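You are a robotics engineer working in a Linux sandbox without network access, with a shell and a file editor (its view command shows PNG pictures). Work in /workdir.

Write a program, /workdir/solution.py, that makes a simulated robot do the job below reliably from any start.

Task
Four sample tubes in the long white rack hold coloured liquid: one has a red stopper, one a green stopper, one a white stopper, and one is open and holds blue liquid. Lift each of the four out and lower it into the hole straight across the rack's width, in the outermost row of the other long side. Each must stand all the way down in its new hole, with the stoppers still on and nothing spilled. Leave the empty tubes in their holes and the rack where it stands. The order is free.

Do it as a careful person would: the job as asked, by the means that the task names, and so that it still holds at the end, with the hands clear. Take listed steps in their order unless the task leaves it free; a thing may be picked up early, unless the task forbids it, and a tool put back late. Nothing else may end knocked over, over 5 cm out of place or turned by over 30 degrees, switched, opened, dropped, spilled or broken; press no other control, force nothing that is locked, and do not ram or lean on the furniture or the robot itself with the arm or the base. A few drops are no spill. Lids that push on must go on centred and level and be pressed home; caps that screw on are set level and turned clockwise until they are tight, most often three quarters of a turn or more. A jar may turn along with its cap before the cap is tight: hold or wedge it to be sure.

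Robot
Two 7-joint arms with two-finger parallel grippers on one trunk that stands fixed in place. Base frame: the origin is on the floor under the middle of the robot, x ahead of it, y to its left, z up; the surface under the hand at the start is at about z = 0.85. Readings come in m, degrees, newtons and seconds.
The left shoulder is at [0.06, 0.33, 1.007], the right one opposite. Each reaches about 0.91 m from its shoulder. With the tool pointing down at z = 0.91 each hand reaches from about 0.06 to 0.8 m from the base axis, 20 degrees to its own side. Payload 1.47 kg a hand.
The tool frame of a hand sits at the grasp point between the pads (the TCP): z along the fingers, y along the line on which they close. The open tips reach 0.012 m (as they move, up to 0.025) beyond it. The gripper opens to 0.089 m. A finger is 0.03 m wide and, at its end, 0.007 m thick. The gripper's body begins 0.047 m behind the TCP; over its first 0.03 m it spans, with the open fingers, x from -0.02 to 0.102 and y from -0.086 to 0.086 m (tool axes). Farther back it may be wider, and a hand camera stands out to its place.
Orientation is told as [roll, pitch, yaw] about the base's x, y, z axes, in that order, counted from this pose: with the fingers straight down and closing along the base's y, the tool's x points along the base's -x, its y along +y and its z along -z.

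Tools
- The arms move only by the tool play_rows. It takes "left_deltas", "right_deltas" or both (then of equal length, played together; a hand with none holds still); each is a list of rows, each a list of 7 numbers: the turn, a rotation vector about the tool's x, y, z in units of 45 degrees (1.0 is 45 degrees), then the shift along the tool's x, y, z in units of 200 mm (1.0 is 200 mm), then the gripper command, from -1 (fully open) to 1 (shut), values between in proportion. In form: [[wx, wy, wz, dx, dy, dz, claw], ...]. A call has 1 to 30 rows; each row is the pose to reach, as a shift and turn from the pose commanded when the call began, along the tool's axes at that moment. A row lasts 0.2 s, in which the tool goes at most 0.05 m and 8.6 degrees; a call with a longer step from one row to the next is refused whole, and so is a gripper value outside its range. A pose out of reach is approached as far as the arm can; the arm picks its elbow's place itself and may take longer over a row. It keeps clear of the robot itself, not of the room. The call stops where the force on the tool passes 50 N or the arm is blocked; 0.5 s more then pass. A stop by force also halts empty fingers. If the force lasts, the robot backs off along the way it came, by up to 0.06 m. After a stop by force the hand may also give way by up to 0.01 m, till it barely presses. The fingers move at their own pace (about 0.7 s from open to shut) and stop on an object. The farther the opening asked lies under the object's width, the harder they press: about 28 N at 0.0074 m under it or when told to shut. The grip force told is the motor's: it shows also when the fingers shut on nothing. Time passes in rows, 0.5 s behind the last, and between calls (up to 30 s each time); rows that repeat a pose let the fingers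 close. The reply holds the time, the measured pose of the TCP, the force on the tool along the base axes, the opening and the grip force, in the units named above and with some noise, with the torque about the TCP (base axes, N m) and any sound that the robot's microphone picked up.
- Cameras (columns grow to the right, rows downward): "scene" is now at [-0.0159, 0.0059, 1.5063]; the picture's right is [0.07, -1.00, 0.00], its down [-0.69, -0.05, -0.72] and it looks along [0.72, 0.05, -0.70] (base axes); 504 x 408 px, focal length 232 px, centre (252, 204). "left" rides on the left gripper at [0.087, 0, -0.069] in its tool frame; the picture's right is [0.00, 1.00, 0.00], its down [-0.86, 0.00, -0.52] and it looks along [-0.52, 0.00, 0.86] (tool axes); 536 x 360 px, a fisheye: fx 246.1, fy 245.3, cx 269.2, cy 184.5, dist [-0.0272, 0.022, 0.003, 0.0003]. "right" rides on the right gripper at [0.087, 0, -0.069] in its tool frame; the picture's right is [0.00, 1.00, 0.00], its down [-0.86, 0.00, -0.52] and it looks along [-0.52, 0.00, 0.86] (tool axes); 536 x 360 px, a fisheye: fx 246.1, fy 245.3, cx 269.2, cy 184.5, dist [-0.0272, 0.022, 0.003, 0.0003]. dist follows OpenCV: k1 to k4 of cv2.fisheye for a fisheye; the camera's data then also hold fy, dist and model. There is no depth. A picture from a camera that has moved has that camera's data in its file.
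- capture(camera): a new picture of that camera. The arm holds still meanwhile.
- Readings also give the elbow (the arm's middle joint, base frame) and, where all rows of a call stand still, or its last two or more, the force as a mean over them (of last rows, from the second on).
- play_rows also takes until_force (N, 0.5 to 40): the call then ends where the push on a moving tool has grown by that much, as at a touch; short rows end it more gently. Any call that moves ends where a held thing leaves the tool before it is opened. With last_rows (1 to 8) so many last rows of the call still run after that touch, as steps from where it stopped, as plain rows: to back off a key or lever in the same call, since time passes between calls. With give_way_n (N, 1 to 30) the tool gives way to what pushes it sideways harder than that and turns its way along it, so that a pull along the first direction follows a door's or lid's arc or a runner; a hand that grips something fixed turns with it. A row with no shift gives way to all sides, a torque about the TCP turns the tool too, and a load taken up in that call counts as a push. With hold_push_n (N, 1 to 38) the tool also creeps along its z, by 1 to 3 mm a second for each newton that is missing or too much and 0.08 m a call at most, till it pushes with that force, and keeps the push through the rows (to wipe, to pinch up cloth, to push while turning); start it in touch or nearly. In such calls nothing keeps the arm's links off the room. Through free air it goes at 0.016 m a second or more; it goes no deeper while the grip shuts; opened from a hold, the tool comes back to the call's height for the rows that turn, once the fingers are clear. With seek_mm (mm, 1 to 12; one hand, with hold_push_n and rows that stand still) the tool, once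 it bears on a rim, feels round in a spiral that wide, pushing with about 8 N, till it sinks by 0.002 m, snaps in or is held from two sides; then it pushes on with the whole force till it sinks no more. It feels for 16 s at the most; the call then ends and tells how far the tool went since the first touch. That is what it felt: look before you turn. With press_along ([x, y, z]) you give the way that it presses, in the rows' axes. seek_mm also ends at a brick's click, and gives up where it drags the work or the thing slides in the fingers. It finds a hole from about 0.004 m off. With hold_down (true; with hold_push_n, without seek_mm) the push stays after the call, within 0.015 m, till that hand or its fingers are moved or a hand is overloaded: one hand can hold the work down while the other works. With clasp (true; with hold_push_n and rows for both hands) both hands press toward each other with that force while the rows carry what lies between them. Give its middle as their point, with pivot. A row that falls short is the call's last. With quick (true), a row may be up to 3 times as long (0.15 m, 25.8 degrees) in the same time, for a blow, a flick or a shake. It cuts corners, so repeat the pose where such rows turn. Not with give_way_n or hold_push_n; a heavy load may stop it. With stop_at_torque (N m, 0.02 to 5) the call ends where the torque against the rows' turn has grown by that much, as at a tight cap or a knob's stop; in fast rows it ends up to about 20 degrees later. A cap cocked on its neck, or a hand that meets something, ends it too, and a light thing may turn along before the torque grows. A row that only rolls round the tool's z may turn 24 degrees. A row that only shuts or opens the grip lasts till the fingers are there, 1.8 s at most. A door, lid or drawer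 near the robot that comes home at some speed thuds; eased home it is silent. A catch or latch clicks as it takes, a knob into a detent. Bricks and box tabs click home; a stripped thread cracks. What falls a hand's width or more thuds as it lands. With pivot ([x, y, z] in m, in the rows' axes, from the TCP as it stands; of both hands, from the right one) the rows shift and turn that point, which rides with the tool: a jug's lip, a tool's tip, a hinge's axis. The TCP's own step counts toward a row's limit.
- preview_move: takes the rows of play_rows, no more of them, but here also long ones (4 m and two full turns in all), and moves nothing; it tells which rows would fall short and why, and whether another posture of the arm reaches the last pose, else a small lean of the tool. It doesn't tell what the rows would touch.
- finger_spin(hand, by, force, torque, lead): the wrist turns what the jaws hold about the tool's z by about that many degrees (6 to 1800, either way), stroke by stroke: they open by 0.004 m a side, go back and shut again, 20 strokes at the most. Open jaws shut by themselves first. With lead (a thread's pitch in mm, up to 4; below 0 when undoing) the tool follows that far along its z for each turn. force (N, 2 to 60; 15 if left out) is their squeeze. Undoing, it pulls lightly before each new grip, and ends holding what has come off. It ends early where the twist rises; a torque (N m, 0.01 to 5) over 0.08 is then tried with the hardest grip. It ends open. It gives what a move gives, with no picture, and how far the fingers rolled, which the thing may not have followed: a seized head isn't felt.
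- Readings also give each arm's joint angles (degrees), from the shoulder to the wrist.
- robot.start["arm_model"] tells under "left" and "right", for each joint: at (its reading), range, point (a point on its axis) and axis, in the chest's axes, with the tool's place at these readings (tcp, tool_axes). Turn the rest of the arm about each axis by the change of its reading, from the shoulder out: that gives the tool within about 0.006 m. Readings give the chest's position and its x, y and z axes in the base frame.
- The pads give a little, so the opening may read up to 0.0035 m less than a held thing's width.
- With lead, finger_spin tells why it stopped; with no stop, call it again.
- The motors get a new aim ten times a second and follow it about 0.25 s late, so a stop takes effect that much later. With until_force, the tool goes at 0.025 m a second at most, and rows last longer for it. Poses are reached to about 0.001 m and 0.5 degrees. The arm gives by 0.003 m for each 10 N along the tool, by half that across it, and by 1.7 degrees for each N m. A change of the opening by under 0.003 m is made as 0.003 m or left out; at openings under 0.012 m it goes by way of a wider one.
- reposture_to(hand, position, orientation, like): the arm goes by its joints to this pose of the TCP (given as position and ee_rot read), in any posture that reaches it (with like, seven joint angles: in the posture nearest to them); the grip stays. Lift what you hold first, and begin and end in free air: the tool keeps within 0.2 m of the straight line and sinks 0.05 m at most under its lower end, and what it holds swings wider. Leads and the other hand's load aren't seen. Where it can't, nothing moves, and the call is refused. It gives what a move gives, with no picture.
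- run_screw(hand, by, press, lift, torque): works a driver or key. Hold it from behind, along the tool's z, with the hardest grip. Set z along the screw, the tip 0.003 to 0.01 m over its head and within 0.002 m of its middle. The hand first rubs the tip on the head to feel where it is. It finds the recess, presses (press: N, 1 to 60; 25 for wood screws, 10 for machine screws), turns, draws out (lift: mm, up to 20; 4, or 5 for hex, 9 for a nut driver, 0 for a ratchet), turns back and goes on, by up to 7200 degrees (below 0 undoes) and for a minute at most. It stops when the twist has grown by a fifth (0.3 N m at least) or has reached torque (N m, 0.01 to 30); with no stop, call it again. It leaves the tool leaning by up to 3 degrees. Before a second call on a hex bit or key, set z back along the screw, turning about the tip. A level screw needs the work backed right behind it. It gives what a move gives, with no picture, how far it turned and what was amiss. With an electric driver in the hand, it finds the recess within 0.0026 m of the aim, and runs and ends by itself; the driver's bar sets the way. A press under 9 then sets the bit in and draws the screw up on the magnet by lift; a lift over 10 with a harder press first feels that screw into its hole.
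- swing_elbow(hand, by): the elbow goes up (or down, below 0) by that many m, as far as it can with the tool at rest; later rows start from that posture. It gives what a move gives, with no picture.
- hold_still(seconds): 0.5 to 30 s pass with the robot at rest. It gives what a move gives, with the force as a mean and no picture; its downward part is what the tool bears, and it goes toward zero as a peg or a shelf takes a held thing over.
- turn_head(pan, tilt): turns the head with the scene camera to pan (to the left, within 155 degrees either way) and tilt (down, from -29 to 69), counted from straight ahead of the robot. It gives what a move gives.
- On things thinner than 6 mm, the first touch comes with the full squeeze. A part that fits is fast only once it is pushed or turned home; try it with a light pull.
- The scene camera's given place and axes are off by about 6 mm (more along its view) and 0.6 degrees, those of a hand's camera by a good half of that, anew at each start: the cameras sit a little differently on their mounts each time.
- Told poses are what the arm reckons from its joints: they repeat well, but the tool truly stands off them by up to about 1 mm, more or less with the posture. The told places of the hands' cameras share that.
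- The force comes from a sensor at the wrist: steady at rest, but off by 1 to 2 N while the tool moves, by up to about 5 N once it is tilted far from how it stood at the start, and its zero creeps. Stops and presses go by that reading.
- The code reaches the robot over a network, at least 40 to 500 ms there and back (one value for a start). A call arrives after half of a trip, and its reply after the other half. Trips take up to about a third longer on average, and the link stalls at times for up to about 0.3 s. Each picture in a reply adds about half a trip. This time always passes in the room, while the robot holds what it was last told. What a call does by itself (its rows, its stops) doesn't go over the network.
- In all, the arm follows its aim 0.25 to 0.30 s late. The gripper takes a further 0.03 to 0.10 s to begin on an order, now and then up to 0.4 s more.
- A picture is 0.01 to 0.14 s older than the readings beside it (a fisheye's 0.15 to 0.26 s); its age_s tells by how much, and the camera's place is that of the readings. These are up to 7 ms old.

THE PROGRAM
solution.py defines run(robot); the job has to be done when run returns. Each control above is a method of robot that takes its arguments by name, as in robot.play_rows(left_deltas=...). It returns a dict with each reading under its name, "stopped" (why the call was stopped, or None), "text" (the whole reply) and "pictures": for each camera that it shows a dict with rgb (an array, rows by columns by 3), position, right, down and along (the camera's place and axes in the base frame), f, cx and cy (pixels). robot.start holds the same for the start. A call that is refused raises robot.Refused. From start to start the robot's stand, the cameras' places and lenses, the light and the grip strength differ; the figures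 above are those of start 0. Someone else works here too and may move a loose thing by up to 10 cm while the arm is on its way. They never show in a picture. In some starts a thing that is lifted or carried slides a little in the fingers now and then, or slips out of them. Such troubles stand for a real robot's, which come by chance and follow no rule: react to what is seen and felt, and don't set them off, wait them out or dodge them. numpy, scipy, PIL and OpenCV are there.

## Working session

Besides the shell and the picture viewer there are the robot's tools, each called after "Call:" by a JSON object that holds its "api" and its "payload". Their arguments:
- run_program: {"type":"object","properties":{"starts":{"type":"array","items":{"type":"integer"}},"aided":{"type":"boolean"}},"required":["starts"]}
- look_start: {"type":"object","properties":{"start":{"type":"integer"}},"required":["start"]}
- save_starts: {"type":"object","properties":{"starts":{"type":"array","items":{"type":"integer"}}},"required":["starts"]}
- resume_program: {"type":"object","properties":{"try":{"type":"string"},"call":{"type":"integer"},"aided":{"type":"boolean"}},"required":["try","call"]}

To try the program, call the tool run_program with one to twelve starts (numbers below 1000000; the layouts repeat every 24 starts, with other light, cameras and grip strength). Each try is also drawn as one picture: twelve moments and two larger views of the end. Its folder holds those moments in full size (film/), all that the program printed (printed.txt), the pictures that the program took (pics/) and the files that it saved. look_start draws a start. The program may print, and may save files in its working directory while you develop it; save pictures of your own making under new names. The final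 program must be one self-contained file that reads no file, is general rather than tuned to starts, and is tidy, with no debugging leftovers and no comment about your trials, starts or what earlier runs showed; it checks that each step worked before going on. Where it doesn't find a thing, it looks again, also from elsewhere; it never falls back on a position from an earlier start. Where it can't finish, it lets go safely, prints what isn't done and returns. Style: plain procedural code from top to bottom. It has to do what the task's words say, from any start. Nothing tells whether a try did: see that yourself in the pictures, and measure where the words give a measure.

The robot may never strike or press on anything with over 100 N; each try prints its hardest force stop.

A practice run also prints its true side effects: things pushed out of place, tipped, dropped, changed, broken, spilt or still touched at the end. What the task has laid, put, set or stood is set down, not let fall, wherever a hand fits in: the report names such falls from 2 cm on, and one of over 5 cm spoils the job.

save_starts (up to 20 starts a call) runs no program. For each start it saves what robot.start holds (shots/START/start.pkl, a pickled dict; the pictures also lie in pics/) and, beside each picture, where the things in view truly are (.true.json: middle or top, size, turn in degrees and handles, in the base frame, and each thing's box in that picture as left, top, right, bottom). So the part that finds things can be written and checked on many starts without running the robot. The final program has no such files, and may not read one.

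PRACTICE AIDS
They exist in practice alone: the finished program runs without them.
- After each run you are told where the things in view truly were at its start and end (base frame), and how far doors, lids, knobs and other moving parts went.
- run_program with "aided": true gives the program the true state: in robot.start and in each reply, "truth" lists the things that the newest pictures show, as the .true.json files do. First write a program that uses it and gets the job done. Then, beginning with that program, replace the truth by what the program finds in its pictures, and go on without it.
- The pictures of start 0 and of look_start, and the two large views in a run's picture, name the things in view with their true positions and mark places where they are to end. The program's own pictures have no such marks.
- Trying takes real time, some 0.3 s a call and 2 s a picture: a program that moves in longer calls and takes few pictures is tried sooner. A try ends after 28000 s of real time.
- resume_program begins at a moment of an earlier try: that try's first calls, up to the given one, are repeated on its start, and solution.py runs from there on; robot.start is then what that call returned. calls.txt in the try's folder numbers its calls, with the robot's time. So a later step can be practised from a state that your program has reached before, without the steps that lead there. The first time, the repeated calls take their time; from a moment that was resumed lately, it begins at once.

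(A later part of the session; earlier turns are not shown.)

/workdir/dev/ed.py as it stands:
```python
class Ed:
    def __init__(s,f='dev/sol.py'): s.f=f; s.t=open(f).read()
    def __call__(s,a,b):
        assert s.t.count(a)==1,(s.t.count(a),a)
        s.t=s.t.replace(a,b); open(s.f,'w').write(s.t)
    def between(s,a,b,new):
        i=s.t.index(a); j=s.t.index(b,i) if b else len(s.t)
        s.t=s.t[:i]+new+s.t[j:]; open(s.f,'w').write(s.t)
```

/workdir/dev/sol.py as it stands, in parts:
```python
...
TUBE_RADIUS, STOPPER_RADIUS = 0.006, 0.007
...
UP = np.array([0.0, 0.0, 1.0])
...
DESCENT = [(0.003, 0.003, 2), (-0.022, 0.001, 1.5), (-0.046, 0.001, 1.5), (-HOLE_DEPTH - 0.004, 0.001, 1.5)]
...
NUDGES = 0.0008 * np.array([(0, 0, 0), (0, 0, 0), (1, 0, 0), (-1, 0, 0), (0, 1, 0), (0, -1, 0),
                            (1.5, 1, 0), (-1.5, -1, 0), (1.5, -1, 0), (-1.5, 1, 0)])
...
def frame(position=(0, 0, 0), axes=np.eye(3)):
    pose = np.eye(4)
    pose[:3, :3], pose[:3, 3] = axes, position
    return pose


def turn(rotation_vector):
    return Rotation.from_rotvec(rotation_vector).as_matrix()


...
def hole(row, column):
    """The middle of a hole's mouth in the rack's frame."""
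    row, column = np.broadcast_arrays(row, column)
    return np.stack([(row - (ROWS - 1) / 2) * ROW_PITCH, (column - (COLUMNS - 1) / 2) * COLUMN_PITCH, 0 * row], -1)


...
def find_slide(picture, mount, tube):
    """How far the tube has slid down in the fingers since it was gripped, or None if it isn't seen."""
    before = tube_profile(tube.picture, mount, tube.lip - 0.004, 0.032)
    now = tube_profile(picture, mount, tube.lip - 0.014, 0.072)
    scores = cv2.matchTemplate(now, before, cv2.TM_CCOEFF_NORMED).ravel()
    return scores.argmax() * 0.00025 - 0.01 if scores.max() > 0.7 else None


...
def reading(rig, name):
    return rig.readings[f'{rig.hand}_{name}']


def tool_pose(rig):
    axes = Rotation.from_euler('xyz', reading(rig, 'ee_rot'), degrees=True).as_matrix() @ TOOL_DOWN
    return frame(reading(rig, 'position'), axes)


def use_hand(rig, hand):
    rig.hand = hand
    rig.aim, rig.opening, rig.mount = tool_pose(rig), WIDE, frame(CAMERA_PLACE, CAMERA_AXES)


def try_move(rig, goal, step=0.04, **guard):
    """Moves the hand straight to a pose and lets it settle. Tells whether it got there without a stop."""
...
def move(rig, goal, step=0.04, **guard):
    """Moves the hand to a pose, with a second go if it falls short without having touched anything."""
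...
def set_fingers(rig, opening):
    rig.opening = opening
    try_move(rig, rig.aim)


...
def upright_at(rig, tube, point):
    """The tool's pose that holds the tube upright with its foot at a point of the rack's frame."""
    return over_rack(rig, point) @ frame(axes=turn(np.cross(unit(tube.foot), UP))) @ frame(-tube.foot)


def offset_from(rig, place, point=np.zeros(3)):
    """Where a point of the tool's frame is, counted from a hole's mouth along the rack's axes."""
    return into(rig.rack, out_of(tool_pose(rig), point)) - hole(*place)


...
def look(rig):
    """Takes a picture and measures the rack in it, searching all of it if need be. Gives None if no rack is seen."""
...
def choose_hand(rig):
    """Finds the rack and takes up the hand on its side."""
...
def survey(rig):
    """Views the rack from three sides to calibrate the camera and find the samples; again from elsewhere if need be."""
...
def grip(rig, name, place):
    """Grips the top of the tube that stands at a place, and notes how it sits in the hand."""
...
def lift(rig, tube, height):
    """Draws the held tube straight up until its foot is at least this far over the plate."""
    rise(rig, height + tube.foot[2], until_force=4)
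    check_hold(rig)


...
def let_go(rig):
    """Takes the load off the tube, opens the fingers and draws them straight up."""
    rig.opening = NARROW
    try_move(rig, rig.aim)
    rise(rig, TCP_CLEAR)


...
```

View /tmp/m.png

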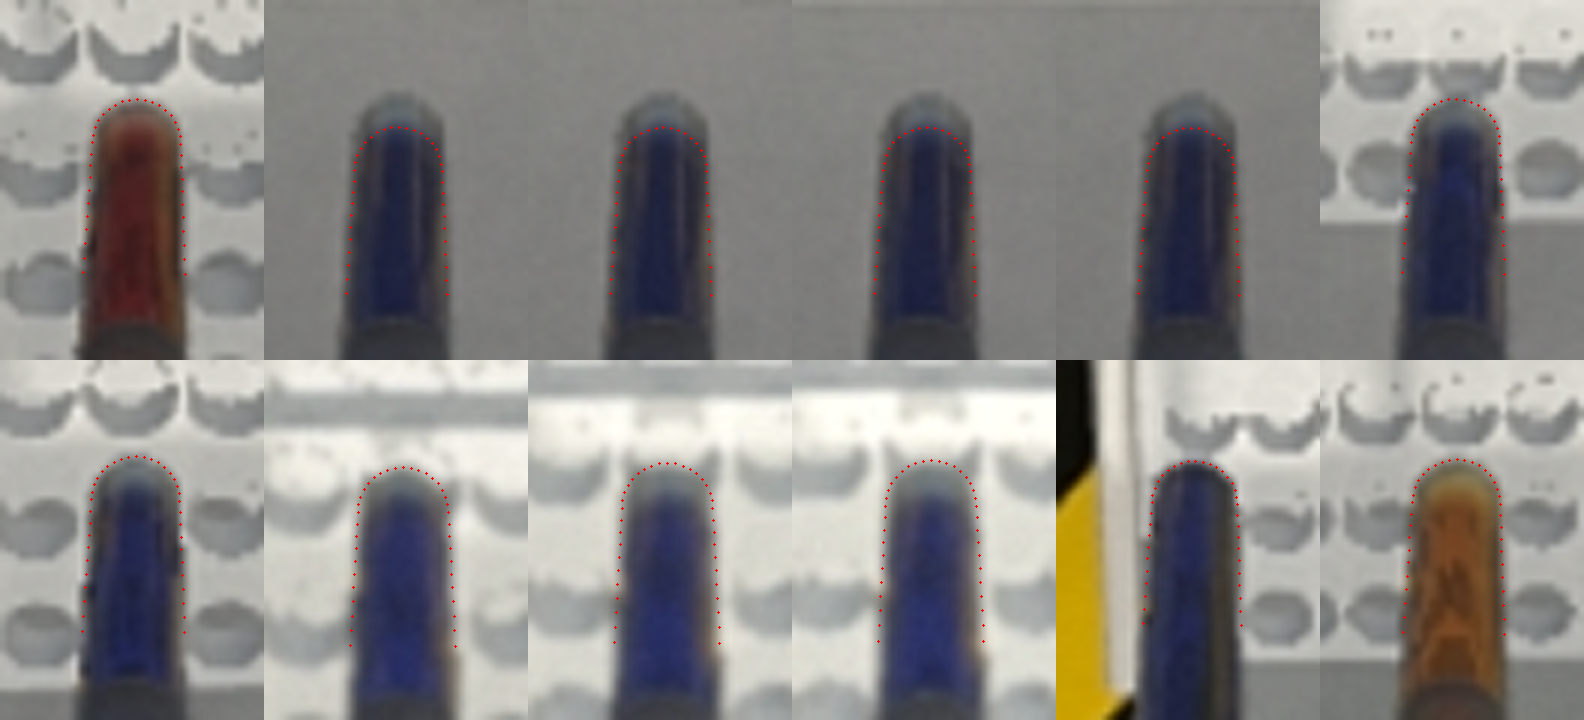

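```bash
cd /workdir && ls runs/017_start1/pics/ | grep png | tr '\n' ' '; python3 - <<'E'
import cv2,glob,numpy as np
f=sorted(glob.glob('runs/017_start1/pics/*_right.png'))[-9:]
im=[cv2.resize(cv2.imread(x)[130:320,215:325],None,fx=2.8,fy=2.8,interpolation=cv2.INTER_CUBIC) for x in f]
im.append(0*im[0])
cv2.imwrite('/tmp/m.png',np.vstack([np.hstack(im[:5]),np.hstack(im[5:])]))
E
```

```text
157_right.png 159_right.png 161_right.png 163_right.png 165_right.png 167_right.png 169_right.png 172_right.png 174_right.png 
```

View /tmp/m.png

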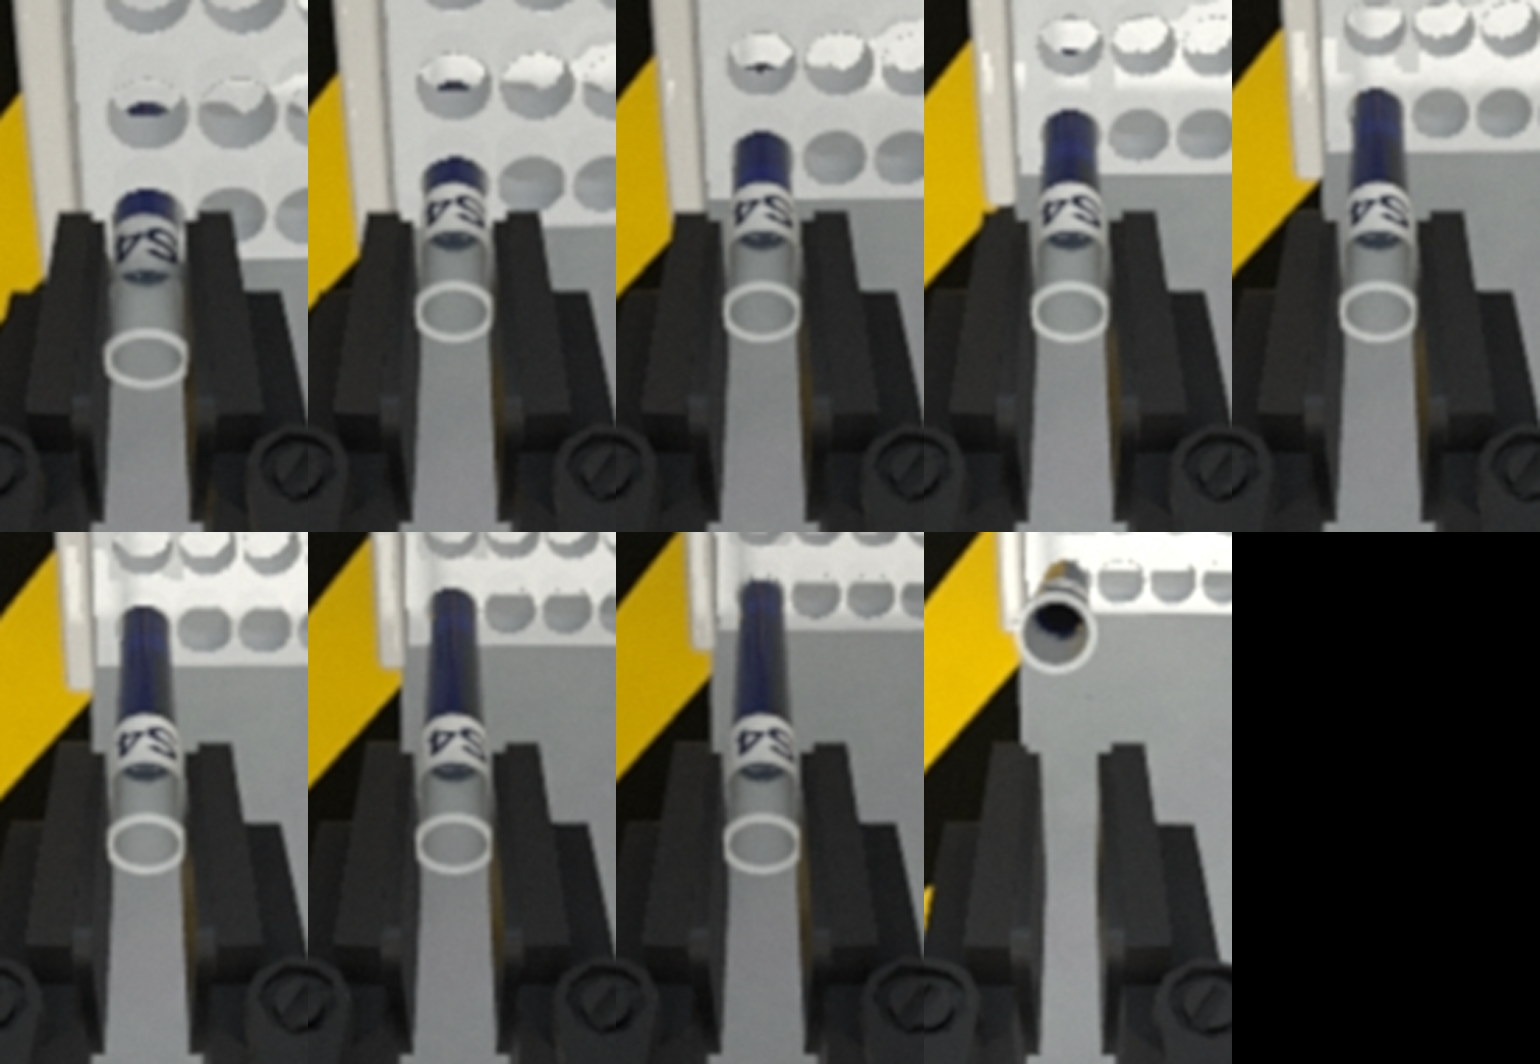

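```bash
cd /workdir && cat > dev/exp4.py <<'E'

def _run(robot):
    rig = SimpleNamespace(robot=robot, readings=robot.start, rack=None, stopper_off=False)
    use_hand(rig,'right'); set_fingers(rig,0.0)
    print(reading(rig,'width'),reading(rig,'grasp_force'))
    for k in range(13):
        r=try_move(rig,frame(UP*0.01)@rig.aim,0.01,until_force=4)
        print(k,r,tool_pose(rig)[2,3],reading(rig,'width'),reading(rig,'grasp_force'),reading(rig,'force'),rig.readings['stopped'])
        if k in (5,6,7,8,12): robot.capture(camera='right')
        if not r: break
    robot.hold_still(seconds=2); robot.capture(camera='right')
E
cat dev/sol.py dev/tail.py dev/exp4.py > solution.py
```

```text
(no output)
```

Call:
{"api": "resume_program", "payload": {"try": "016_start1", "call": 125, "aided": true}}

```text
start 1: the program ran to its end; ended at 373 s after 21 calls; force stops 0; side effects: sample is still touched; picture: runs/018_start1/film.png
truly, at the start (base frame, m): sample tube middle [0.496, -0.157, 0.937], turned -90.0 degrees; white rack front row hole 15 top [0.432, -0.157, 0.887], turned -90.0 degrees; sample tube middle [0.496, -0.111, 0.937], turned -90.0 degrees; white rack front row hole 12 top [0.432, -0.111, 0.887], turned -90.0 degrees; sample tube middle [0.496, -0.065, 0.937], turned -90.0 degrees; white rack front row hole 9 top [0.431, -0.066, 0.887], turned -90.0 degrees; sample tube middle [0.496, -0.019, 0.937], turned -90.0 degrees; white rack front row hole 6 top [0.431, -0.02, 0.887], turned -90.0 degrees; tube stopper middle [0.496, -0.11, 0.989], turned -90.0 degrees; tube stopper middle [0.496, -0.064, 0.989], turned -90.0 degrees; tube stopper middle [0.496, -0.019, 0.989], turned -90.0 degrees; glass test tube middle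 [0.432, 0.056, 0.937], turned -90.0 degrees; glass test tube middle [0.432, 0.041, 0.937], turned -90.0 degrees; glass test tube middle [0.453, 0.056, 0.937], turned -90.0 degrees; glass test tube middle [0.432, 0.026, 0.937], turned -90.0 degrees; glass test tube middle [0.475, 0.056, 0.937], turned -90.0 degrees
truly, at the end (base frame, m): sample tube middle [0.502, -0.154, 1.068], turned -111.0 degrees; white rack front row hole 15 top [0.437, -0.155, 0.887], turned -90.0 degrees; sample tube middle [0.437, -0.108, 0.937], turned -108.0 degrees; white rack front row hole 12 top [0.436, -0.109, 0.887], turned -90.0 degrees; sample tube middle [0.436, -0.063, 0.937], turned -111.0 degrees; white rack front row hole 9 top [0.436, -0.063, 0.887], turned -90.0 degrees; sample tube middle [0.436, -0.018, 0.937], turned -107.0 degrees; white rack front row hole 6 top [0.435, -0.018, 0.887], turned -90.0 degrees; tube stopper middle [0.438, -0.107, 0.989], turned -90.0 degrees; tube stopper middle [0.437, -0.062, 0.989], turned -99.0 degrees; tube stopper middle [0.437, -0.019, 0.989], turned -89.0 degrees; white test tube rack middle [0.468, -0.039, 0.908], turned -90.0 degrees; glass test tube middle [0.501, 0.029, 0.937], turned -90.0 degrees; glass test tube middle [0.436, 0.028, 0.937], turned -89.0 degrees; glass test tube middle [0.5, 0.044, 0.937], turned -90.0 degrees; glass test tube middle [0.436, 0.043, 0.937], turned -89.0 degrees
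0.0124 27.7
0 True 1.0044 0.0124 28.3 [0.2, 0.0, -0.8] None
1 True 1.0152 0.0124 28.0 [0.5, 0.2, -0.6] None
2 True 1.0251 0.0124 27.6 [0.5, 0.2, -0.7] None
3 True 1.0346 0.0124 27.8 [0.1, 0.3, -0.6] None
4 True 1.0453 0.0124 27.6 [0.2, 0.3, -0.6] None
5 True 1.0552 0.012 28.4 [0.5, 0.1, -0.7] None
6 True 1.0647 0.012 27.8 [0.3, 0.2, -1.0] None
7 True 1.0745 0.012 28.5 [0.3, 0.0, -0.8] None
8 True 1.0853 0.012 28.2 [0.5, 0.0, -0.9] None
9 True 1.0953 0.012 28.1 [0.3, 0.2, -0.6] None
10 True 1.105 0.012 27.7 [0.4, -0.1, -0.8] None
11 True 1.1153 0.012 27.9 [0.2, 0.2, -0.9] None
12 True 1.1251 0.012 27.9 [0.3, 0.0, -1.0] None
```

```bash
cd /workdir && cat > dev/exp4.py <<'E'

def _run(robot):
    rig = SimpleNamespace(robot=robot, readings=robot.start, rack=None, stopper_off=False)
    use_hand(rig,'right'); set_fingers(rig,0.010); robot.hold_still(seconds=1.3)
    print(reading(rig,'width'),reading(rig,'grasp_force'))
    for k,d in enumerate([0.05]+[0.004]*14+[0.02]):
        r=try_move(rig,frame(UP*d)@rig.aim,0.01,until_force=4)
        print(k,r,tool_pose(rig)[2,3],reading(rig,'width'),reading(rig,'grasp_force'),rig.readings['stopped'] or '',end=' | ')
        if not r: break
    robot.hold_still(seconds=2); robot.capture(camera='right')
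E
cat dev/sol.py dev/tail.py dev/exp4.py > solution.py
```

```text
(no output)
```

Call:
{"api": "resume_program", "payload": {"try": "016_start1", "call": 125, "aided": true}}

```text
start 1: the program ran to its end; ended at 377 s after 20 calls; force stops 0; side effects: sample is still touched; picture: runs/019_start1/film.png
truly, at the start (base frame, m): sample tube middle [0.496, -0.157, 0.937], turned -90.0 degrees; white rack front row hole 15 top [0.432, -0.157, 0.887], turned -90.0 degrees; sample tube middle [0.496, -0.111, 0.937], turned -90.0 degrees; white rack front row hole 12 top [0.432, -0.111, 0.887], turned -90.0 degrees; sample tube middle [0.496, -0.065, 0.937], turned -90.0 degrees; white rack front row hole 9 top [0.431, -0.066, 0.887], turned -90.0 degrees; sample tube middle [0.496, -0.019, 0.937], turned -90.0 degrees; white rack front row hole 6 top [0.431, -0.02, 0.887], turned -90.0 degrees; tube stopper middle [0.496, -0.11, 0.989], turned -90.0 degrees; tube stopper middle [0.496, -0.064, 0.989], turned -90.0 degrees; tube stopper middle [0.496, -0.019, 0.989], turned -90.0 degrees; glass test tube middle [0.432, 0.056, 0.937], turned -90.0 degrees; glass test tube middle [0.432, 0.041, 0.937], turned -90.0 degrees; glass test tube middle [0.453, 0.056, 0.937], turned -90.0 degrees; glass test tube middle [0.432, 0.026, 0.937], turned -90.0 degrees; glass test tube middle [0.475, 0.056, 0.937], turned -90.0 degrees
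truly, at the end (base frame, m): sample tube middle [0.502, -0.154, 1.054], turned -91.0 degrees; white rack front row hole 15 top [0.437, -0.154, 0.887], turned -90.0 degrees; sample tube middle [0.437, -0.108, 0.937], turned -108.0 degrees; white rack front row hole 12 top [0.436, -0.109, 0.887], turned -90.0 degrees; sample tube middle [0.436, -0.063, 0.937], turned -111.0 degrees; white rack front row hole 9 top [0.436, -0.063, 0.887], turned -90.0 degrees; sample tube middle [0.436, -0.018, 0.937], turned -107.0 degrees; white rack front row hole 6 top [0.435, -0.018, 0.887], turned -90.0 degrees; tube stopper middle [0.438, -0.107, 0.989], turned -90.0 degrees; tube stopper middle [0.437, -0.062, 0.989], turned -99.0 degrees; tube stopper middle [0.437, -0.019, 0.989], turned -89.0 degrees; white test tube rack middle [0.468, -0.039, 0.908], turned -90.0 degrees; glass test tube middle [0.501, 0.029, 0.937], turned -90.0 degrees; glass test tube middle [0.436, 0.028, 0.937], turned -89.0 degrees; glass test tube middle [0.5, 0.044, 0.937], turned -90.0 degrees; glass test tube middle [0.436, 0.043, 0.937], turned -89.0 degrees
0.0124 6.3
0 True 1.0447 0.0124 9.2  | 1 True 1.049 0.0124 9.7  | 2 True 1.0529 0.0124 8.9  | 3 True 1.0569 0.0124 9.0  | 4 True 1.061 0.0124 9.1  | 5 True 1.0649 0.0124 9.7  | 6 True 1.0691 0.0124 9.4  | 7 True 1.0727 0.0124 9.2  | 8 True 1.0772 0.0124 8.9  | 9 True 1.0812 0.0124 9.7  | 10 True 1.0846 0.0124 9.7  | 11 True 1.0889 0.0124 9.0  | 12 True 1.0929 0.0124 8.9  | 13 True 1.097 0.0124 8.9  | 14 True 1.101 0.0124 9.2  | 15 True 1.1209 0.0124 9.3  |
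```

```bash
cd /workdir && cat > dev/exp5.py <<'E'

YAW=[0]
_or=over_rack
def over_rack(rig,point,pitch=0): return _or(rig,point,pitch)@frame(axes=turn(UP*np.radians(YAW[0])))
def _run(robot):
    global SQUEEZE
    rig = SimpleNamespace(robot=robot, readings=robot.start, rack=None, stopper_off=False)
    choose_hand(rig); src=survey(rig)['open blue']
    for k,sq in enumerate([0.005]*8+[0.002]*8):
        SQUEEZE=sq; YAW[0]=[3,1,-2,2][k%4]+(0 if k%2==0 else 0)+ (17 if k%2 else 0)*(-1)
        try:
            tube=grip(rig,'open blue',src); w0,f=reading(rig,'width'),reading(rig,'grasp_force')
            lift(rig,tube,0.03); v=look(rig); s=find_slide(v.picture,rig.mount,tube)
            print(f'{sq*1e3:.0f}:{f:.0f}N {w0*1e3:.1f}>{reading(rig,"width")*1e3:.1f} s={s if s is None else round(s*1e3,2)}',end=' | ')
            tube.foot[2]+=s or 0
            for n in NUDGES:
                move(rig,upright_at(rig,tube,hole(*src)+n+UP*0.004),0.01)
                all(try_move(rig,upright_at(rig,tube,hole(*src)+n+UP*h),0.002,until_force=f) for h,_,f in DESCENT[1:])
                if offset_from(rig,src,tube.foot)[2]<-0.06: break
                lift(rig,tube,0.004)
        except Trouble as t:
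            print(sq,'TROUBLE',str(t)[:70],end=' | ')
        let_go(rig)
E
cat dev/sol.py dev/tail.py dev/exp5.py > solution.py
```

```text
(no output)
```

Call:
{"api": "run_program", "payload": {"starts": [1,2,3], "aided": true}}

```text
start 1: the program ran to its end; ended at 552 s after 231 calls; force stops 0; side effects: none; picture: runs/020_start1/film.png
truly, at the start (base frame, m): sample tube middle [0.496, -0.157, 0.937], turned -90.0 degrees; white rack front row hole 15 top [0.432, -0.157, 0.887], turned -90.0 degrees; sample tube middle [0.496, -0.111, 0.937], turned -90.0 degrees; white rack front row hole 12 top [0.432, -0.111, 0.887], turned -90.0 degrees; sample tube middle [0.496, -0.065, 0.937], turned -90.0 degrees; white rack front row hole 9 top [0.431, -0.066, 0.887], turned -90.0 degrees; sample tube middle [0.496, -0.019, 0.937], turned -90.0 degrees; white rack front row hole 6 top [0.431, -0.02, 0.887], turned -90.0 degrees; tube stopper middle [0.496, -0.11, 0.989], turned -90.0 degrees; tube stopper middle [0.496, -0.064, 0.989], turned -90.0 degrees; tube stopper middle [0.496, -0.019, 0.989], turned -90.0 degrees; glass test tube middle [0.432, 0.056, 0.937], turned -90.0 degrees; glass test tube middle [0.432, 0.041, 0.937], turned -90.0 degrees; glass test tube middle [0.453, 0.056, 0.937], turned -90.0 degrees; glass test tube middle [0.432, 0.026, 0.937], turned -90.0 degrees; glass test tube middle [0.475, 0.056, 0.937], turned -90.0 degrees
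truly, at the end (base frame, m): sample tube middle [0.497, -0.157, 0.937], turned -159.0 degrees; white rack front row hole 15 top [0.431, -0.157, 0.887], turned -90.0 degrees; sample tube middle [0.497, -0.111, 0.937], turned -90.0 degrees; white rack front row hole 12 top [0.431, -0.111, 0.887], turned -90.0 degrees; sample tube middle [0.497, -0.065, 0.937], turned -90.0 degrees; white rack front row hole 9 top [0.431, -0.066, 0.887], turned -90.0 degrees; sample tube middle [0.496, -0.02, 0.937], turned -90.0 degrees; white rack front row hole 6 top [0.431, -0.02, 0.887], turned -90.0 degrees; tube stopper middle [0.498, -0.11, 0.989], turned -90.0 degrees; tube stopper middle [0.498, -0.065, 0.989], turned -90.0 degrees; tube stopper middle [0.496, -0.019, 0.989], turned -90.0 degrees; white test tube rack middle [0.464, -0.041, 0.908], turned -90.0 degrees; glass test tube middle [0.497, 0.026, 0.937], turned -90.0 degrees; glass test tube middle [0.432, 0.026, 0.937], turned -90.0 degrees; glass test tube middle [0.497, 0.041, 0.937], turned -90.0 degrees; glass test tube middle [0.432, 0.041, 0.937], turned -90.0 degrees
5:17N 12.4>12.4 s=0.0 | 5:16N 11.6>11.6 s=0.0 | 5:18N 12.0>12.0 s=0.25 | 5:18N 12.4>12.4 s=0.0 | 5:16N 11.6>11.6 s=0.25 | 5:18N 12.4>12.4 s=0.0 | 5:18N 12.0>12.0 s=0.25 | 5:18N 12.4>12.0 s=0.25 | 2:11N 12.0>12.0 s=0.0 | 2:7N 12.0>12.0 s=0.0 | 2:7N 12.0>12.0 s=0.0 | 2:8N 12.0>12.0 s=0.0 | 0.002 TROUBLE stopped in row 6 (right hand): the held thing left the tool; the comma | 2:11N 12.0>12.0 s=0.0 | 2:7N 12.0>12.0 s=0.0 | 2:5N 12.0>12.0 s=0.0 |

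start 2: the program ran to its end; ended at 482 s after 240 calls; force stops 0; side effects: none; picture: runs/020_start2/film.png
truly, at the start (base frame, m): sample tube middle [0.496, -0.107, 0.937], turned -90.0 degrees; white rack front row hole 15 top [0.432, -0.107, 0.887], turned -90.0 degrees; sample tube middle [0.496, -0.061, 0.937], turned -90.0 degrees; white rack front row hole 12 top [0.432, -0.061, 0.887], turned -90.0 degrees; sample tube middle [0.496, -0.015, 0.937], turned -90.0 degrees; white rack front row hole 9 top [0.431, -0.016, 0.887], turned -90.0 degrees; sample tube middle [0.496, 0.031, 0.937], turned -90.0 degrees; white rack front row hole 6 top [0.431, 0.03, 0.887], turned -90.0 degrees; tube stopper middle [0.496, 0.031, 0.989], turned -90.0 degrees; glass test tube middle [0.432, 0.106, 0.937], turned -90.0 degrees; glass test tube middle [0.432, 0.091, 0.937], turned -90.0 degrees; glass test tube middle [0.432, 0.076, 0.937], turned -90.0 degrees; glass test tube middle [0.453, 0.106, 0.937], turned -90.0 degrees; tube stopper middle [0.496, -0.014, 0.989], turned -90.0 degrees; glass test tube middle [0.475, 0.106, 0.937], turned -90.0 degrees; glass test tube middle [0.497, 0.106, 0.937], turned -90.0 degrees
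truly, at the end (base frame, m): sample tube middle [0.495, -0.107, 0.937], turned -94.0 degrees; white rack front row hole 15 top [0.431, -0.107, 0.887], turned -90.0 degrees; sample tube middle [0.496, -0.061, 0.937], turned -90.0 degrees; white rack front row hole 12 top [0.431, -0.062, 0.887], turned -90.0 degrees; sample tube middle [0.497, -0.015, 0.937], turned -90.0 degrees; white rack front row hole 9 top [0.431, -0.016, 0.887], turned -90.0 degrees; sample tube middle [0.497, 0.03, 0.937], turned -90.0 degrees; white rack front row hole 6 top [0.431, 0.03, 0.887], turned -90.0 degrees; tube stopper middle [0.496, -0.06, 0.989], turned -90.0 degrees; tube stopper middle [0.497, -0.015, 0.989], turned -90.0 degrees; tube stopper middle [0.497, 0.031, 0.989], turned -90.0 degrees; white test tube rack middle [0.464, 0.008, 0.908], turned -90.0 degrees; glass test tube middle [0.497, 0.076, 0.937], turned -90.0 degrees; glass test tube middle [0.432, 0.075, 0.937], turned -90.0 degrees; glass test tube middle [0.497, 0.091, 0.937], turned -90.0 degrees; glass test tube middle [0.432, 0.091, 0.937], turned -90.0 degrees
5:18N 12.4>12.4 s=0.0 | 5:18N 11.6>11.6 s=0.0 | 5:18N 12.0>12.0 s=0.0 | 5:18N 11.6>11.6 s=0.0 | 5:18N 12.4>12.4 s=0.0 | 5:18N 11.6>11.6 s=0.0 | 5:17N 12.0>12.0 s=0.0 | 5:19N 11.6>11.6 s=0.0 | 2:11N 12.4>12.4 s=0.0 | 2:6N 11.6>11.6 s=0.0 | 2:8N 12.0>12.0 s=0.0 | 2:5N 11.6>11.6 s=0.0 | 2:8N 12.4>12.4 s=0.0 | 2:5N 11.6>11.6 s=0.0 | 2:7N 12.0>12.0 s=0.0 | 2:5N 11.6>11.6 s=0.0 |

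start 3: the program ran to its end; ended at 574 s after 237 calls; force stops 0; side effects: none; picture: runs/020_start3/film.png
truly, at the start (base frame, m): sample tube middle [0.496, -0.057, 0.937], turned -90.0 degrees; white rack front row hole 15 top [0.432, -0.057, 0.887], turned -90.0 degrees; sample tube middle [0.496, -0.011, 0.937], turned -90.0 degrees; white rack front row hole 12 top [0.432, -0.011, 0.887], turned -90.0 degrees; sample tube middle [0.496, 0.035, 0.937], turned -90.0 degrees; white rack front row hole 9 top [0.431, 0.034, 0.887], turned -90.0 degrees; sample tube middle [0.496, 0.081, 0.937], turned -90.0 degrees; white rack front row hole 6 top [0.431, 0.08, 0.887], turned -90.0 degrees; tube stopper middle [0.496, 0.081, 0.989], turned -90.0 degrees; glass test tube middle [0.432, 0.156, 0.937], turned -90.0 degrees; glass test tube middle [0.432, 0.141, 0.937], turned -90.0 degrees; glass test tube middle [0.432, 0.126, 0.937], turned -90.0 degrees; tube stopper middle [0.496, -0.01, 0.989], turned -90.0 degrees; glass test tube middle [0.453, 0.156, 0.937], turned -90.0 degrees; tube stopper middle [0.496, 0.036, 0.989], turned -90.0 degrees; glass test tube middle [0.475, 0.156, 0.937], turned -90.0 degrees
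truly, at the end (base frame, m): sample tube middle [0.494, -0.057, 0.937], turned -93.0 degrees; white rack front row hole 15 top [0.43, -0.057, 0.887], turned -90.0 degrees; sample tube middle [0.495, -0.011, 0.937], turned -90.0 degrees; white rack front row hole 12 top [0.43, -0.011, 0.887], turned -90.0 degrees; sample tube middle [0.496, 0.034, 0.937], turned -90.0 degrees; white rack front row hole 9 top [0.43, 0.034, 0.887], turned -90.0 degrees; sample tube middle [0.496, 0.08, 0.937], turned -90.0 degrees; white rack front row hole 6 top [0.431, 0.08, 0.887], turned -90.0 degrees; tube stopper middle [0.495, -0.01, 0.989], turned -90.0 degrees; tube stopper middle [0.497, 0.033, 0.989], turned -90.0 degrees; tube stopper middle [0.497, 0.081, 0.989], turned -90.0 degrees; white test tube rack middle [0.463, 0.058, 0.908], turned -90.0 degrees; glass test tube middle [0.496, 0.126, 0.937], turned -90.0 degrees; glass test tube middle [0.432, 0.126, 0.937], turned -90.0 degrees; glass test tube middle [0.496, 0.141, 0.937], turned -90.0 degrees; glass test tube middle [0.432, 0.141, 0.937], turned -90.0 degrees
5:12N 12.4>12.0 s=0.0 | 5:13N 11.6>11.6 s=0.0 | 5:13N 12.4>12.4 s=0.0 | 5:13N 11.6>11.6 s=0.0 | 5:14N 12.4>12.4 s=0.0 | 5:13N 11.6>11.6 s=0.0 | 5:14N 12.0>12.0 s=0.0 | 5:13N 11.6>11.6 s=0.0 | 2:5N 12.4>12.4 s=0.0 | 2:4N 11.6>11.6 s=0.0 | 2:8N 12.0>12.0 s=0.0 | 2:5N 11.6>11.6 s=0.0 | 2:8N 12.4>12.4 s=0.0 | 2:5N 11.6>11.6 s=0.0 | 2:8N 12.0>12.0 s=0.0 | 2:5N 11.6>11.6 s=0.0 |
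```

```bash
cd /workdir && cat > dev/exp4.py <<'E'

def _run(robot):
    rig = SimpleNamespace(robot=robot, readings=robot.start, rack=None, stopper_off=False)
    use_hand(rig,'right'); set_fingers(rig,0.0)
    print(reading(rig,'width'),reading(rig,'grasp_force'),tool_pose(rig)[2,3])
    for k,d in enumerate([0.01]*13):
        r=try_move(rig,frame(UP*d)@rig.aim,0.01,until_force=4)
        print(k,r,tool_pose(rig)[2,3],reading(rig,'width'),reading(rig,'grasp_force'),rig.readings['stopped'] or '',end=' | ')
        if not r: break
    robot.hold_still(seconds=2); robot.capture(camera='right')
E
cat dev/sol.py dev/tail.py dev/exp4.py > solution.py; grep -n -B3 'held thing' runs/020_start1/log.txt | sed -E 's/J \[[^]]*\]//; s/; the commanded.*aimerr/ aimerr/' | cut -c1-200; t=$(grep 'held thing' runs/020_start1/log.txt | awk '{print $2}'); grep -B2 " $t s" runs/020_start1/calls.txt
```

```text
186-   look [463.32 -50.72 952.91] [-0.01  0.1   0.  ]
187-move 445.6 right [ 495.4 -157.1  994.8] err [-0.4  -0.03 -0.42] [-0.01 -0.1   0.19] F [0.51, 0.4, -0.42] w 0.012 6.3 {} True   aimerr [-0.4  -0.03 -0.42] 
188-   look [463.27 -50.71 953.01] [-0.    0.11  0.02]
189:move 449.3 right [ 495.8 -156.9 1046.8] err [ -0.     0.17 -42.56] [-0.01 -0.1   0.19] F [0.6, 0.3, -0.5] w 0.0092 0.0 {'until_force': 4} False stopped in row 6 (right hand): the held thing left t
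186 445.6 s play_rows
187 445.9 s capture
188 449.3 s play_rows
```

Call:
{"api": "resume_program", "payload": {"try": "016_start1", "call": 127, "aided": true}}

```text
start 1: the program ran to its end; ended at 373 s after 16 calls; force stops 0; side effects: sample is still touched; picture: runs/021_start1/film.png
truly, at the start (base frame, m): sample tube middle [0.496, -0.157, 0.937], turned -90.0 degrees; white rack front row hole 15 top [0.432, -0.157, 0.887], turned -90.0 degrees; sample tube middle [0.496, -0.111, 0.937], turned -90.0 degrees; white rack front row hole 12 top [0.432, -0.111, 0.887], turned -90.0 degrees; sample tube middle [0.496, -0.065, 0.937], turned -90.0 degrees; white rack front row hole 9 top [0.431, -0.066, 0.887], turned -90.0 degrees; sample tube middle [0.496, -0.019, 0.937], turned -90.0 degrees; white rack front row hole 6 top [0.431, -0.02, 0.887], turned -90.0 degrees; tube stopper middle [0.496, -0.11, 0.989], turned -90.0 degrees; tube stopper middle [0.496, -0.064, 0.989], turned -90.0 degrees; tube stopper middle [0.496, -0.019, 0.989], turned -90.0 degrees; glass test tube middle [0.432, 0.056, 0.937], turned -90.0 degrees; glass test tube middle [0.432, 0.041, 0.937], turned -90.0 degrees; glass test tube middle [0.453, 0.056, 0.937], turned -90.0 degrees; glass test tube middle [0.432, 0.026, 0.937], turned -90.0 degrees; glass test tube middle [0.475, 0.056, 0.937], turned -90.0 degrees
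truly, at the end (base frame, m): sample tube middle [0.502, -0.153, 1.068], turned -105.0 degrees; white rack front row hole 15 top [0.437, -0.154, 0.887], turned -90.0 degrees; sample tube middle [0.437, -0.108, 0.937], turned -108.0 degrees; white rack front row hole 12 top [0.436, -0.109, 0.887], turned -90.0 degrees; sample tube middle [0.436, -0.063, 0.937], turned -111.0 degrees; white rack front row hole 9 top [0.436, -0.063, 0.887], turned -90.0 degrees; sample tube middle [0.436, -0.018, 0.937], turned -107.0 degrees; white rack front row hole 6 top [0.435, -0.018, 0.887], turned -90.0 degrees; tube stopper middle [0.438, -0.107, 0.989], turned -90.0 degrees; tube stopper middle [0.437, -0.062, 0.989], turned -99.0 degrees; tube stopper middle [0.437, -0.019, 0.989], turned -89.0 degrees; white test tube rack middle [0.468, -0.039, 0.908], turned -90.0 degrees; glass test tube middle [0.501, 0.029, 0.937], turned -90.0 degrees; glass test tube middle [0.436, 0.028, 0.937], turned -89.0 degrees; glass test tube middle [0.5, 0.044, 0.937], turned -90.0 degrees; glass test tube middle [0.436, 0.043, 0.937], turned -89.0 degrees
0.0124 26.6 0.9947
0 True 1.0045 0.0124 26.0  | 1 True 1.0146 0.0124 26.7  | 2 True 1.0248 0.0116 25.0  | 3 True 1.035 0.0116 25.4  | 4 True 1.0451 0.0116 25.4  | 5 True 1.0547 0.0116 25.6  | 6 True 1.0644 0.0116 25.5  | 7 True 1.0753 0.0116 25.9  | 8 True 1.0848 0.0116 25.8  | 9 True 1.0952 0.0116 26.0  | 10 True 1.1048 0.0116 25.5  | 11 True 1.1148 0.0116 25.6  | 12 True 1.125 0.0116 25.3  |
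```

```bash
cd /workdir && python3 - <<'E'
import sys; sys.path.insert(0,'dev')
from ed import Ed
e=Ed()
e("TUBE_RADIUS, STOPPER_RADIUS = 0.006, 0.007\n","TUBE_RADIUS = 0.006\n")
e('''WIDE, NARROW = 0.089, 0.026
SQUEEZE = 0.002
SIDES = {'left': 1, 'right': -1}
''','''SIDES = {'left': 1, 'right': -1}

# Openings. Glass is held firmly; a stopper lightly, so that it gives in the fingers before it is levered off.
WIDE, NARROW, LIGHT, FIRM = 0.089, 0.026, 0.012, 0.005
''')
e("set_fingers(rig, 2 * (STOPPER_RADIUS if 'stopper' in name else TUBE_RADIUS) - SQUEEZE)","set_fingers(rig, LIGHT if 'stopper' in name else FIRM)")
e("    set_fingers(rig, 0)\n","    set_fingers(rig, FIRM)\n")
E
cat > dev/exp5.py <<'E'

YAW=[0]
_or=over_rack
def over_rack(rig,point,pitch=0): return _or(rig,point,pitch)@frame(axes=turn(UP*np.radians(YAW[0])))
def _run(robot):
    rig = SimpleNamespace(robot=robot, readings=robot.start, rack=None, stopper_off=False)
    choose_hand(rig); P=survey(rig)
    for k in range(40):
        name=['open blue','red-stoppered','open blue','green-stoppered','white-stoppered'][k%5]; src=P[name]
        YAW[0]=[3,-9,-2,-15,6,-5,9][k%7]*(1 if src[1]==0 else 0.3)
        try:
            tube=grip(rig,name,src); w0,f=reading(rig,'width'),reading(rig,'grasp_force')
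            lift(rig,tube,0.03); v=look(rig); s=find_slide(v.picture,rig.mount,tube)
            w1=reading(rig,"width")
            print(name[0]+f'{f:.0f}'+(f'({w0*1e3:.1f}>{w1*1e3:.1f})' if w0!=w1 else '')+(f's={s}' if s is None or abs(s)>0.0003 else ''),end=' ')
            tube.foot[2]+=s or 0
            for n in NUDGES:
                move(rig,upright_at(rig,tube,hole(*src)+n+UP*0.004),0.01)
                all(try_move(rig,upright_at(rig,tube,hole(*src)+n+UP*h),0.001,until_force=f) for h,_,f in DESCENT[1:])
                if offset_from(rig,src,tube.foot)[2]<-0.06: break
                print('c',end=' '); lift(rig,tube,0.004)
        except Trouble as t:
            print(name,'TROUBLE',str(t)[:70],end=' | ')
        let_go(rig)
E
cat dev/sol.py dev/tail.py dev/exp5.py > solution.py
```

```text
(no output)
```

Call:
{"api": "run_program", "payload": {"starts": [1,4], "aided": true}}

```text
start 1: the program ran to its end; ended at 1832 s after 623 calls; force stops 0; side effects: none; picture: runs/022_start1/film.png
truly, at the start (base frame, m): sample tube middle [0.496, -0.157, 0.937], turned -90.0 degrees; white rack front row hole 15 top [0.432, -0.157, 0.887], turned -90.0 degrees; sample tube middle [0.496, -0.111, 0.937], turned -90.0 degrees; white rack front row hole 12 top [0.432, -0.111, 0.887], turned -90.0 degrees; sample tube middle [0.496, -0.065, 0.937], turned -90.0 degrees; white rack front row hole 9 top [0.431, -0.066, 0.887], turned -90.0 degrees; sample tube middle [0.496, -0.019, 0.937], turned -90.0 degrees; white rack front row hole 6 top [0.431, -0.02, 0.887], turned -90.0 degrees; tube stopper middle [0.496, -0.11, 0.989], turned -90.0 degrees; tube stopper middle [0.496, -0.064, 0.989], turned -90.0 degrees; tube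 stopper middle [0.496, -0.019, 0.989], turned -90.0 degrees; glass test tube middle [0.432, 0.056, 0.937], turned -90.0 degrees; glass test tube middle [0.432, 0.041, 0.937], turned -90.0 degrees; glass test tube middle [0.453, 0.056, 0.937], turned -90.0 degrees; glass test tube middle [0.432, 0.026, 0.937], turned -90.0 degrees; glass test tube middle [0.475, 0.056, 0.937], turned -90.0 degrees
truly, at the end (base frame, m): sample tube middle [0.495, -0.158, 0.937], turned -73.0 degrees; white rack front row hole 15 top [0.431, -0.157, 0.887], turned -90.0 degrees; sample tube middle [0.496, -0.111, 0.937], turned -90.0 degrees; white rack front row hole 12 top [0.431, -0.111, 0.887], turned -90.0 degrees; sample tube middle [0.496, -0.065, 0.937], turned -90.0 degrees; white rack front row hole 9 top [0.431, -0.066, 0.887], turned -90.0 degrees; sample tube middle [0.496, -0.02, 0.937], turned -91.0 degrees; white rack front row hole 6 top [0.431, -0.02, 0.887], turned -90.0 degrees; tube stopper middle [0.498, -0.111, 0.989], turned -90.0 degrees; tube stopper middle [0.498, -0.065, 0.989], turned -90.0 degrees; tube stopper middle [0.498, -0.02, 0.989], turned -91.0 degrees; white test tube rack middle [0.463, -0.041, 0.908], turned -90.0 degrees; glass test tube middle [0.496, 0.026, 0.937], turned -90.0 degrees; glass test tube middle [0.432, 0.026, 0.937], turned -90.0 degrees; glass test tube middle [0.496, 0.041, 0.937], turned -90.0 degrees; glass test tube middle [0.432, 0.041, 0.937], turned -90.0 degrees
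o29(12.0>11.6) r4 o19(12.0>11.6)s=-0.0005000000000000004 c g3 w3 o18 r3 o18(12.0>11.6) g5 w3 o19 r4 o19 c g3 w4 o19 r4(13.6>14.0) o19(12.4>12.0) c g4 w4 o19 r3 c c o20 g3 w3 o18 c r3 o19 g5 w3 o19 c c c r5 o20(12.0>11.6) g3 w4 c o18 c c c r3 c o19(12.0>11.6) g3 c w4

start 4: the program ran to its end; ended at 1480 s after 582 calls; force stops 0; side effects: none; picture: runs/022_start4/film.png
truly, at the start (base frame, m): sample tube middle [0.496, -0.157, 0.937], turned -90.0 degrees; white rack front row hole 15 top [0.432, -0.157, 0.887], turned -90.0 degrees; sample tube middle [0.496, -0.111, 0.937], turned -90.0 degrees; white rack front row hole 12 top [0.432, -0.111, 0.887], turned -90.0 degrees; sample tube middle [0.496, -0.065, 0.937], turned -90.0 degrees; white rack front row hole 9 top [0.431, -0.066, 0.887], turned -90.0 degrees; sample tube middle [0.496, -0.019, 0.937], turned -90.0 degrees; white rack front row hole 6 top [0.431, -0.02, 0.887], turned -90.0 degrees; tube stopper middle [0.496, -0.11, 0.989], turned -90.0 degrees; tube stopper middle [0.496, -0.019, 0.989], turned -90.0 degrees; glass test tube middle [0.432, 0.056, 0.937], turned -90.0 degrees; glass test tube middle [0.432, 0.041, 0.937], turned -90.0 degrees; glass test tube middle [0.453, 0.056, 0.937], turned -90.0 degrees; glass test tube middle [0.432, 0.026, 0.937], turned -90.0 degrees; tube stopper middle [0.496, -0.064, 0.989], turned -90.0 degrees; glass test tube middle [0.475, 0.056, 0.937], turned -90.0 degrees
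truly, at the end (base frame, m): sample tube middle [0.495, -0.156, 0.937], turned -89.0 degrees; white rack front row hole 15 top [0.431, -0.157, 0.887], turned -90.0 degrees; sample tube middle [0.496, -0.111, 0.937], turned -90.0 degrees; white rack front row hole 12 top [0.431, -0.111, 0.887], turned -90.0 degrees; sample tube middle [0.496, -0.065, 0.937], turned -90.0 degrees; white rack front row hole 9 top [0.431, -0.066, 0.887], turned -90.0 degrees; sample tube middle [0.495, -0.02, 0.937], turned -90.0 degrees; white rack front row hole 6 top [0.431, -0.02, 0.887], turned -90.0 degrees; tube stopper middle [0.498, -0.111, 0.989], turned -90.0 degrees; tube stopper middle [0.498, -0.065, 0.989], turned -90.0 degrees; tube stopper middle [0.494, -0.02, 0.989], turned -90.0 degrees; white test tube rack middle [0.463, -0.041, 0.908], turned -90.0 degrees; glass test tube middle [0.496, 0.026, 0.937], turned -90.0 degrees; glass test tube middle [0.432, 0.026, 0.937], turned -90.0 degrees; glass test tube middle [0.496, 0.041, 0.937], turned -90.0 degrees; glass test tube middle [0.432, 0.041, 0.937], turned -90.0 degrees
o19 r3 o19 g3 w3 o19 r2 o19 g3 w2 o15 r3 o20 g3 w2 o15 r2 o16 g3 w2 o19 r2 o15 g3 w2 o20 r3 o19 g2 c w3 c o19 r3 o19 g2 w3 o19 r2 o19 g3 w3 c c
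```

```bash
cd /workdir && cat dev/sol.py dev/tail.py > solution.py
```

```text
(no output)
```

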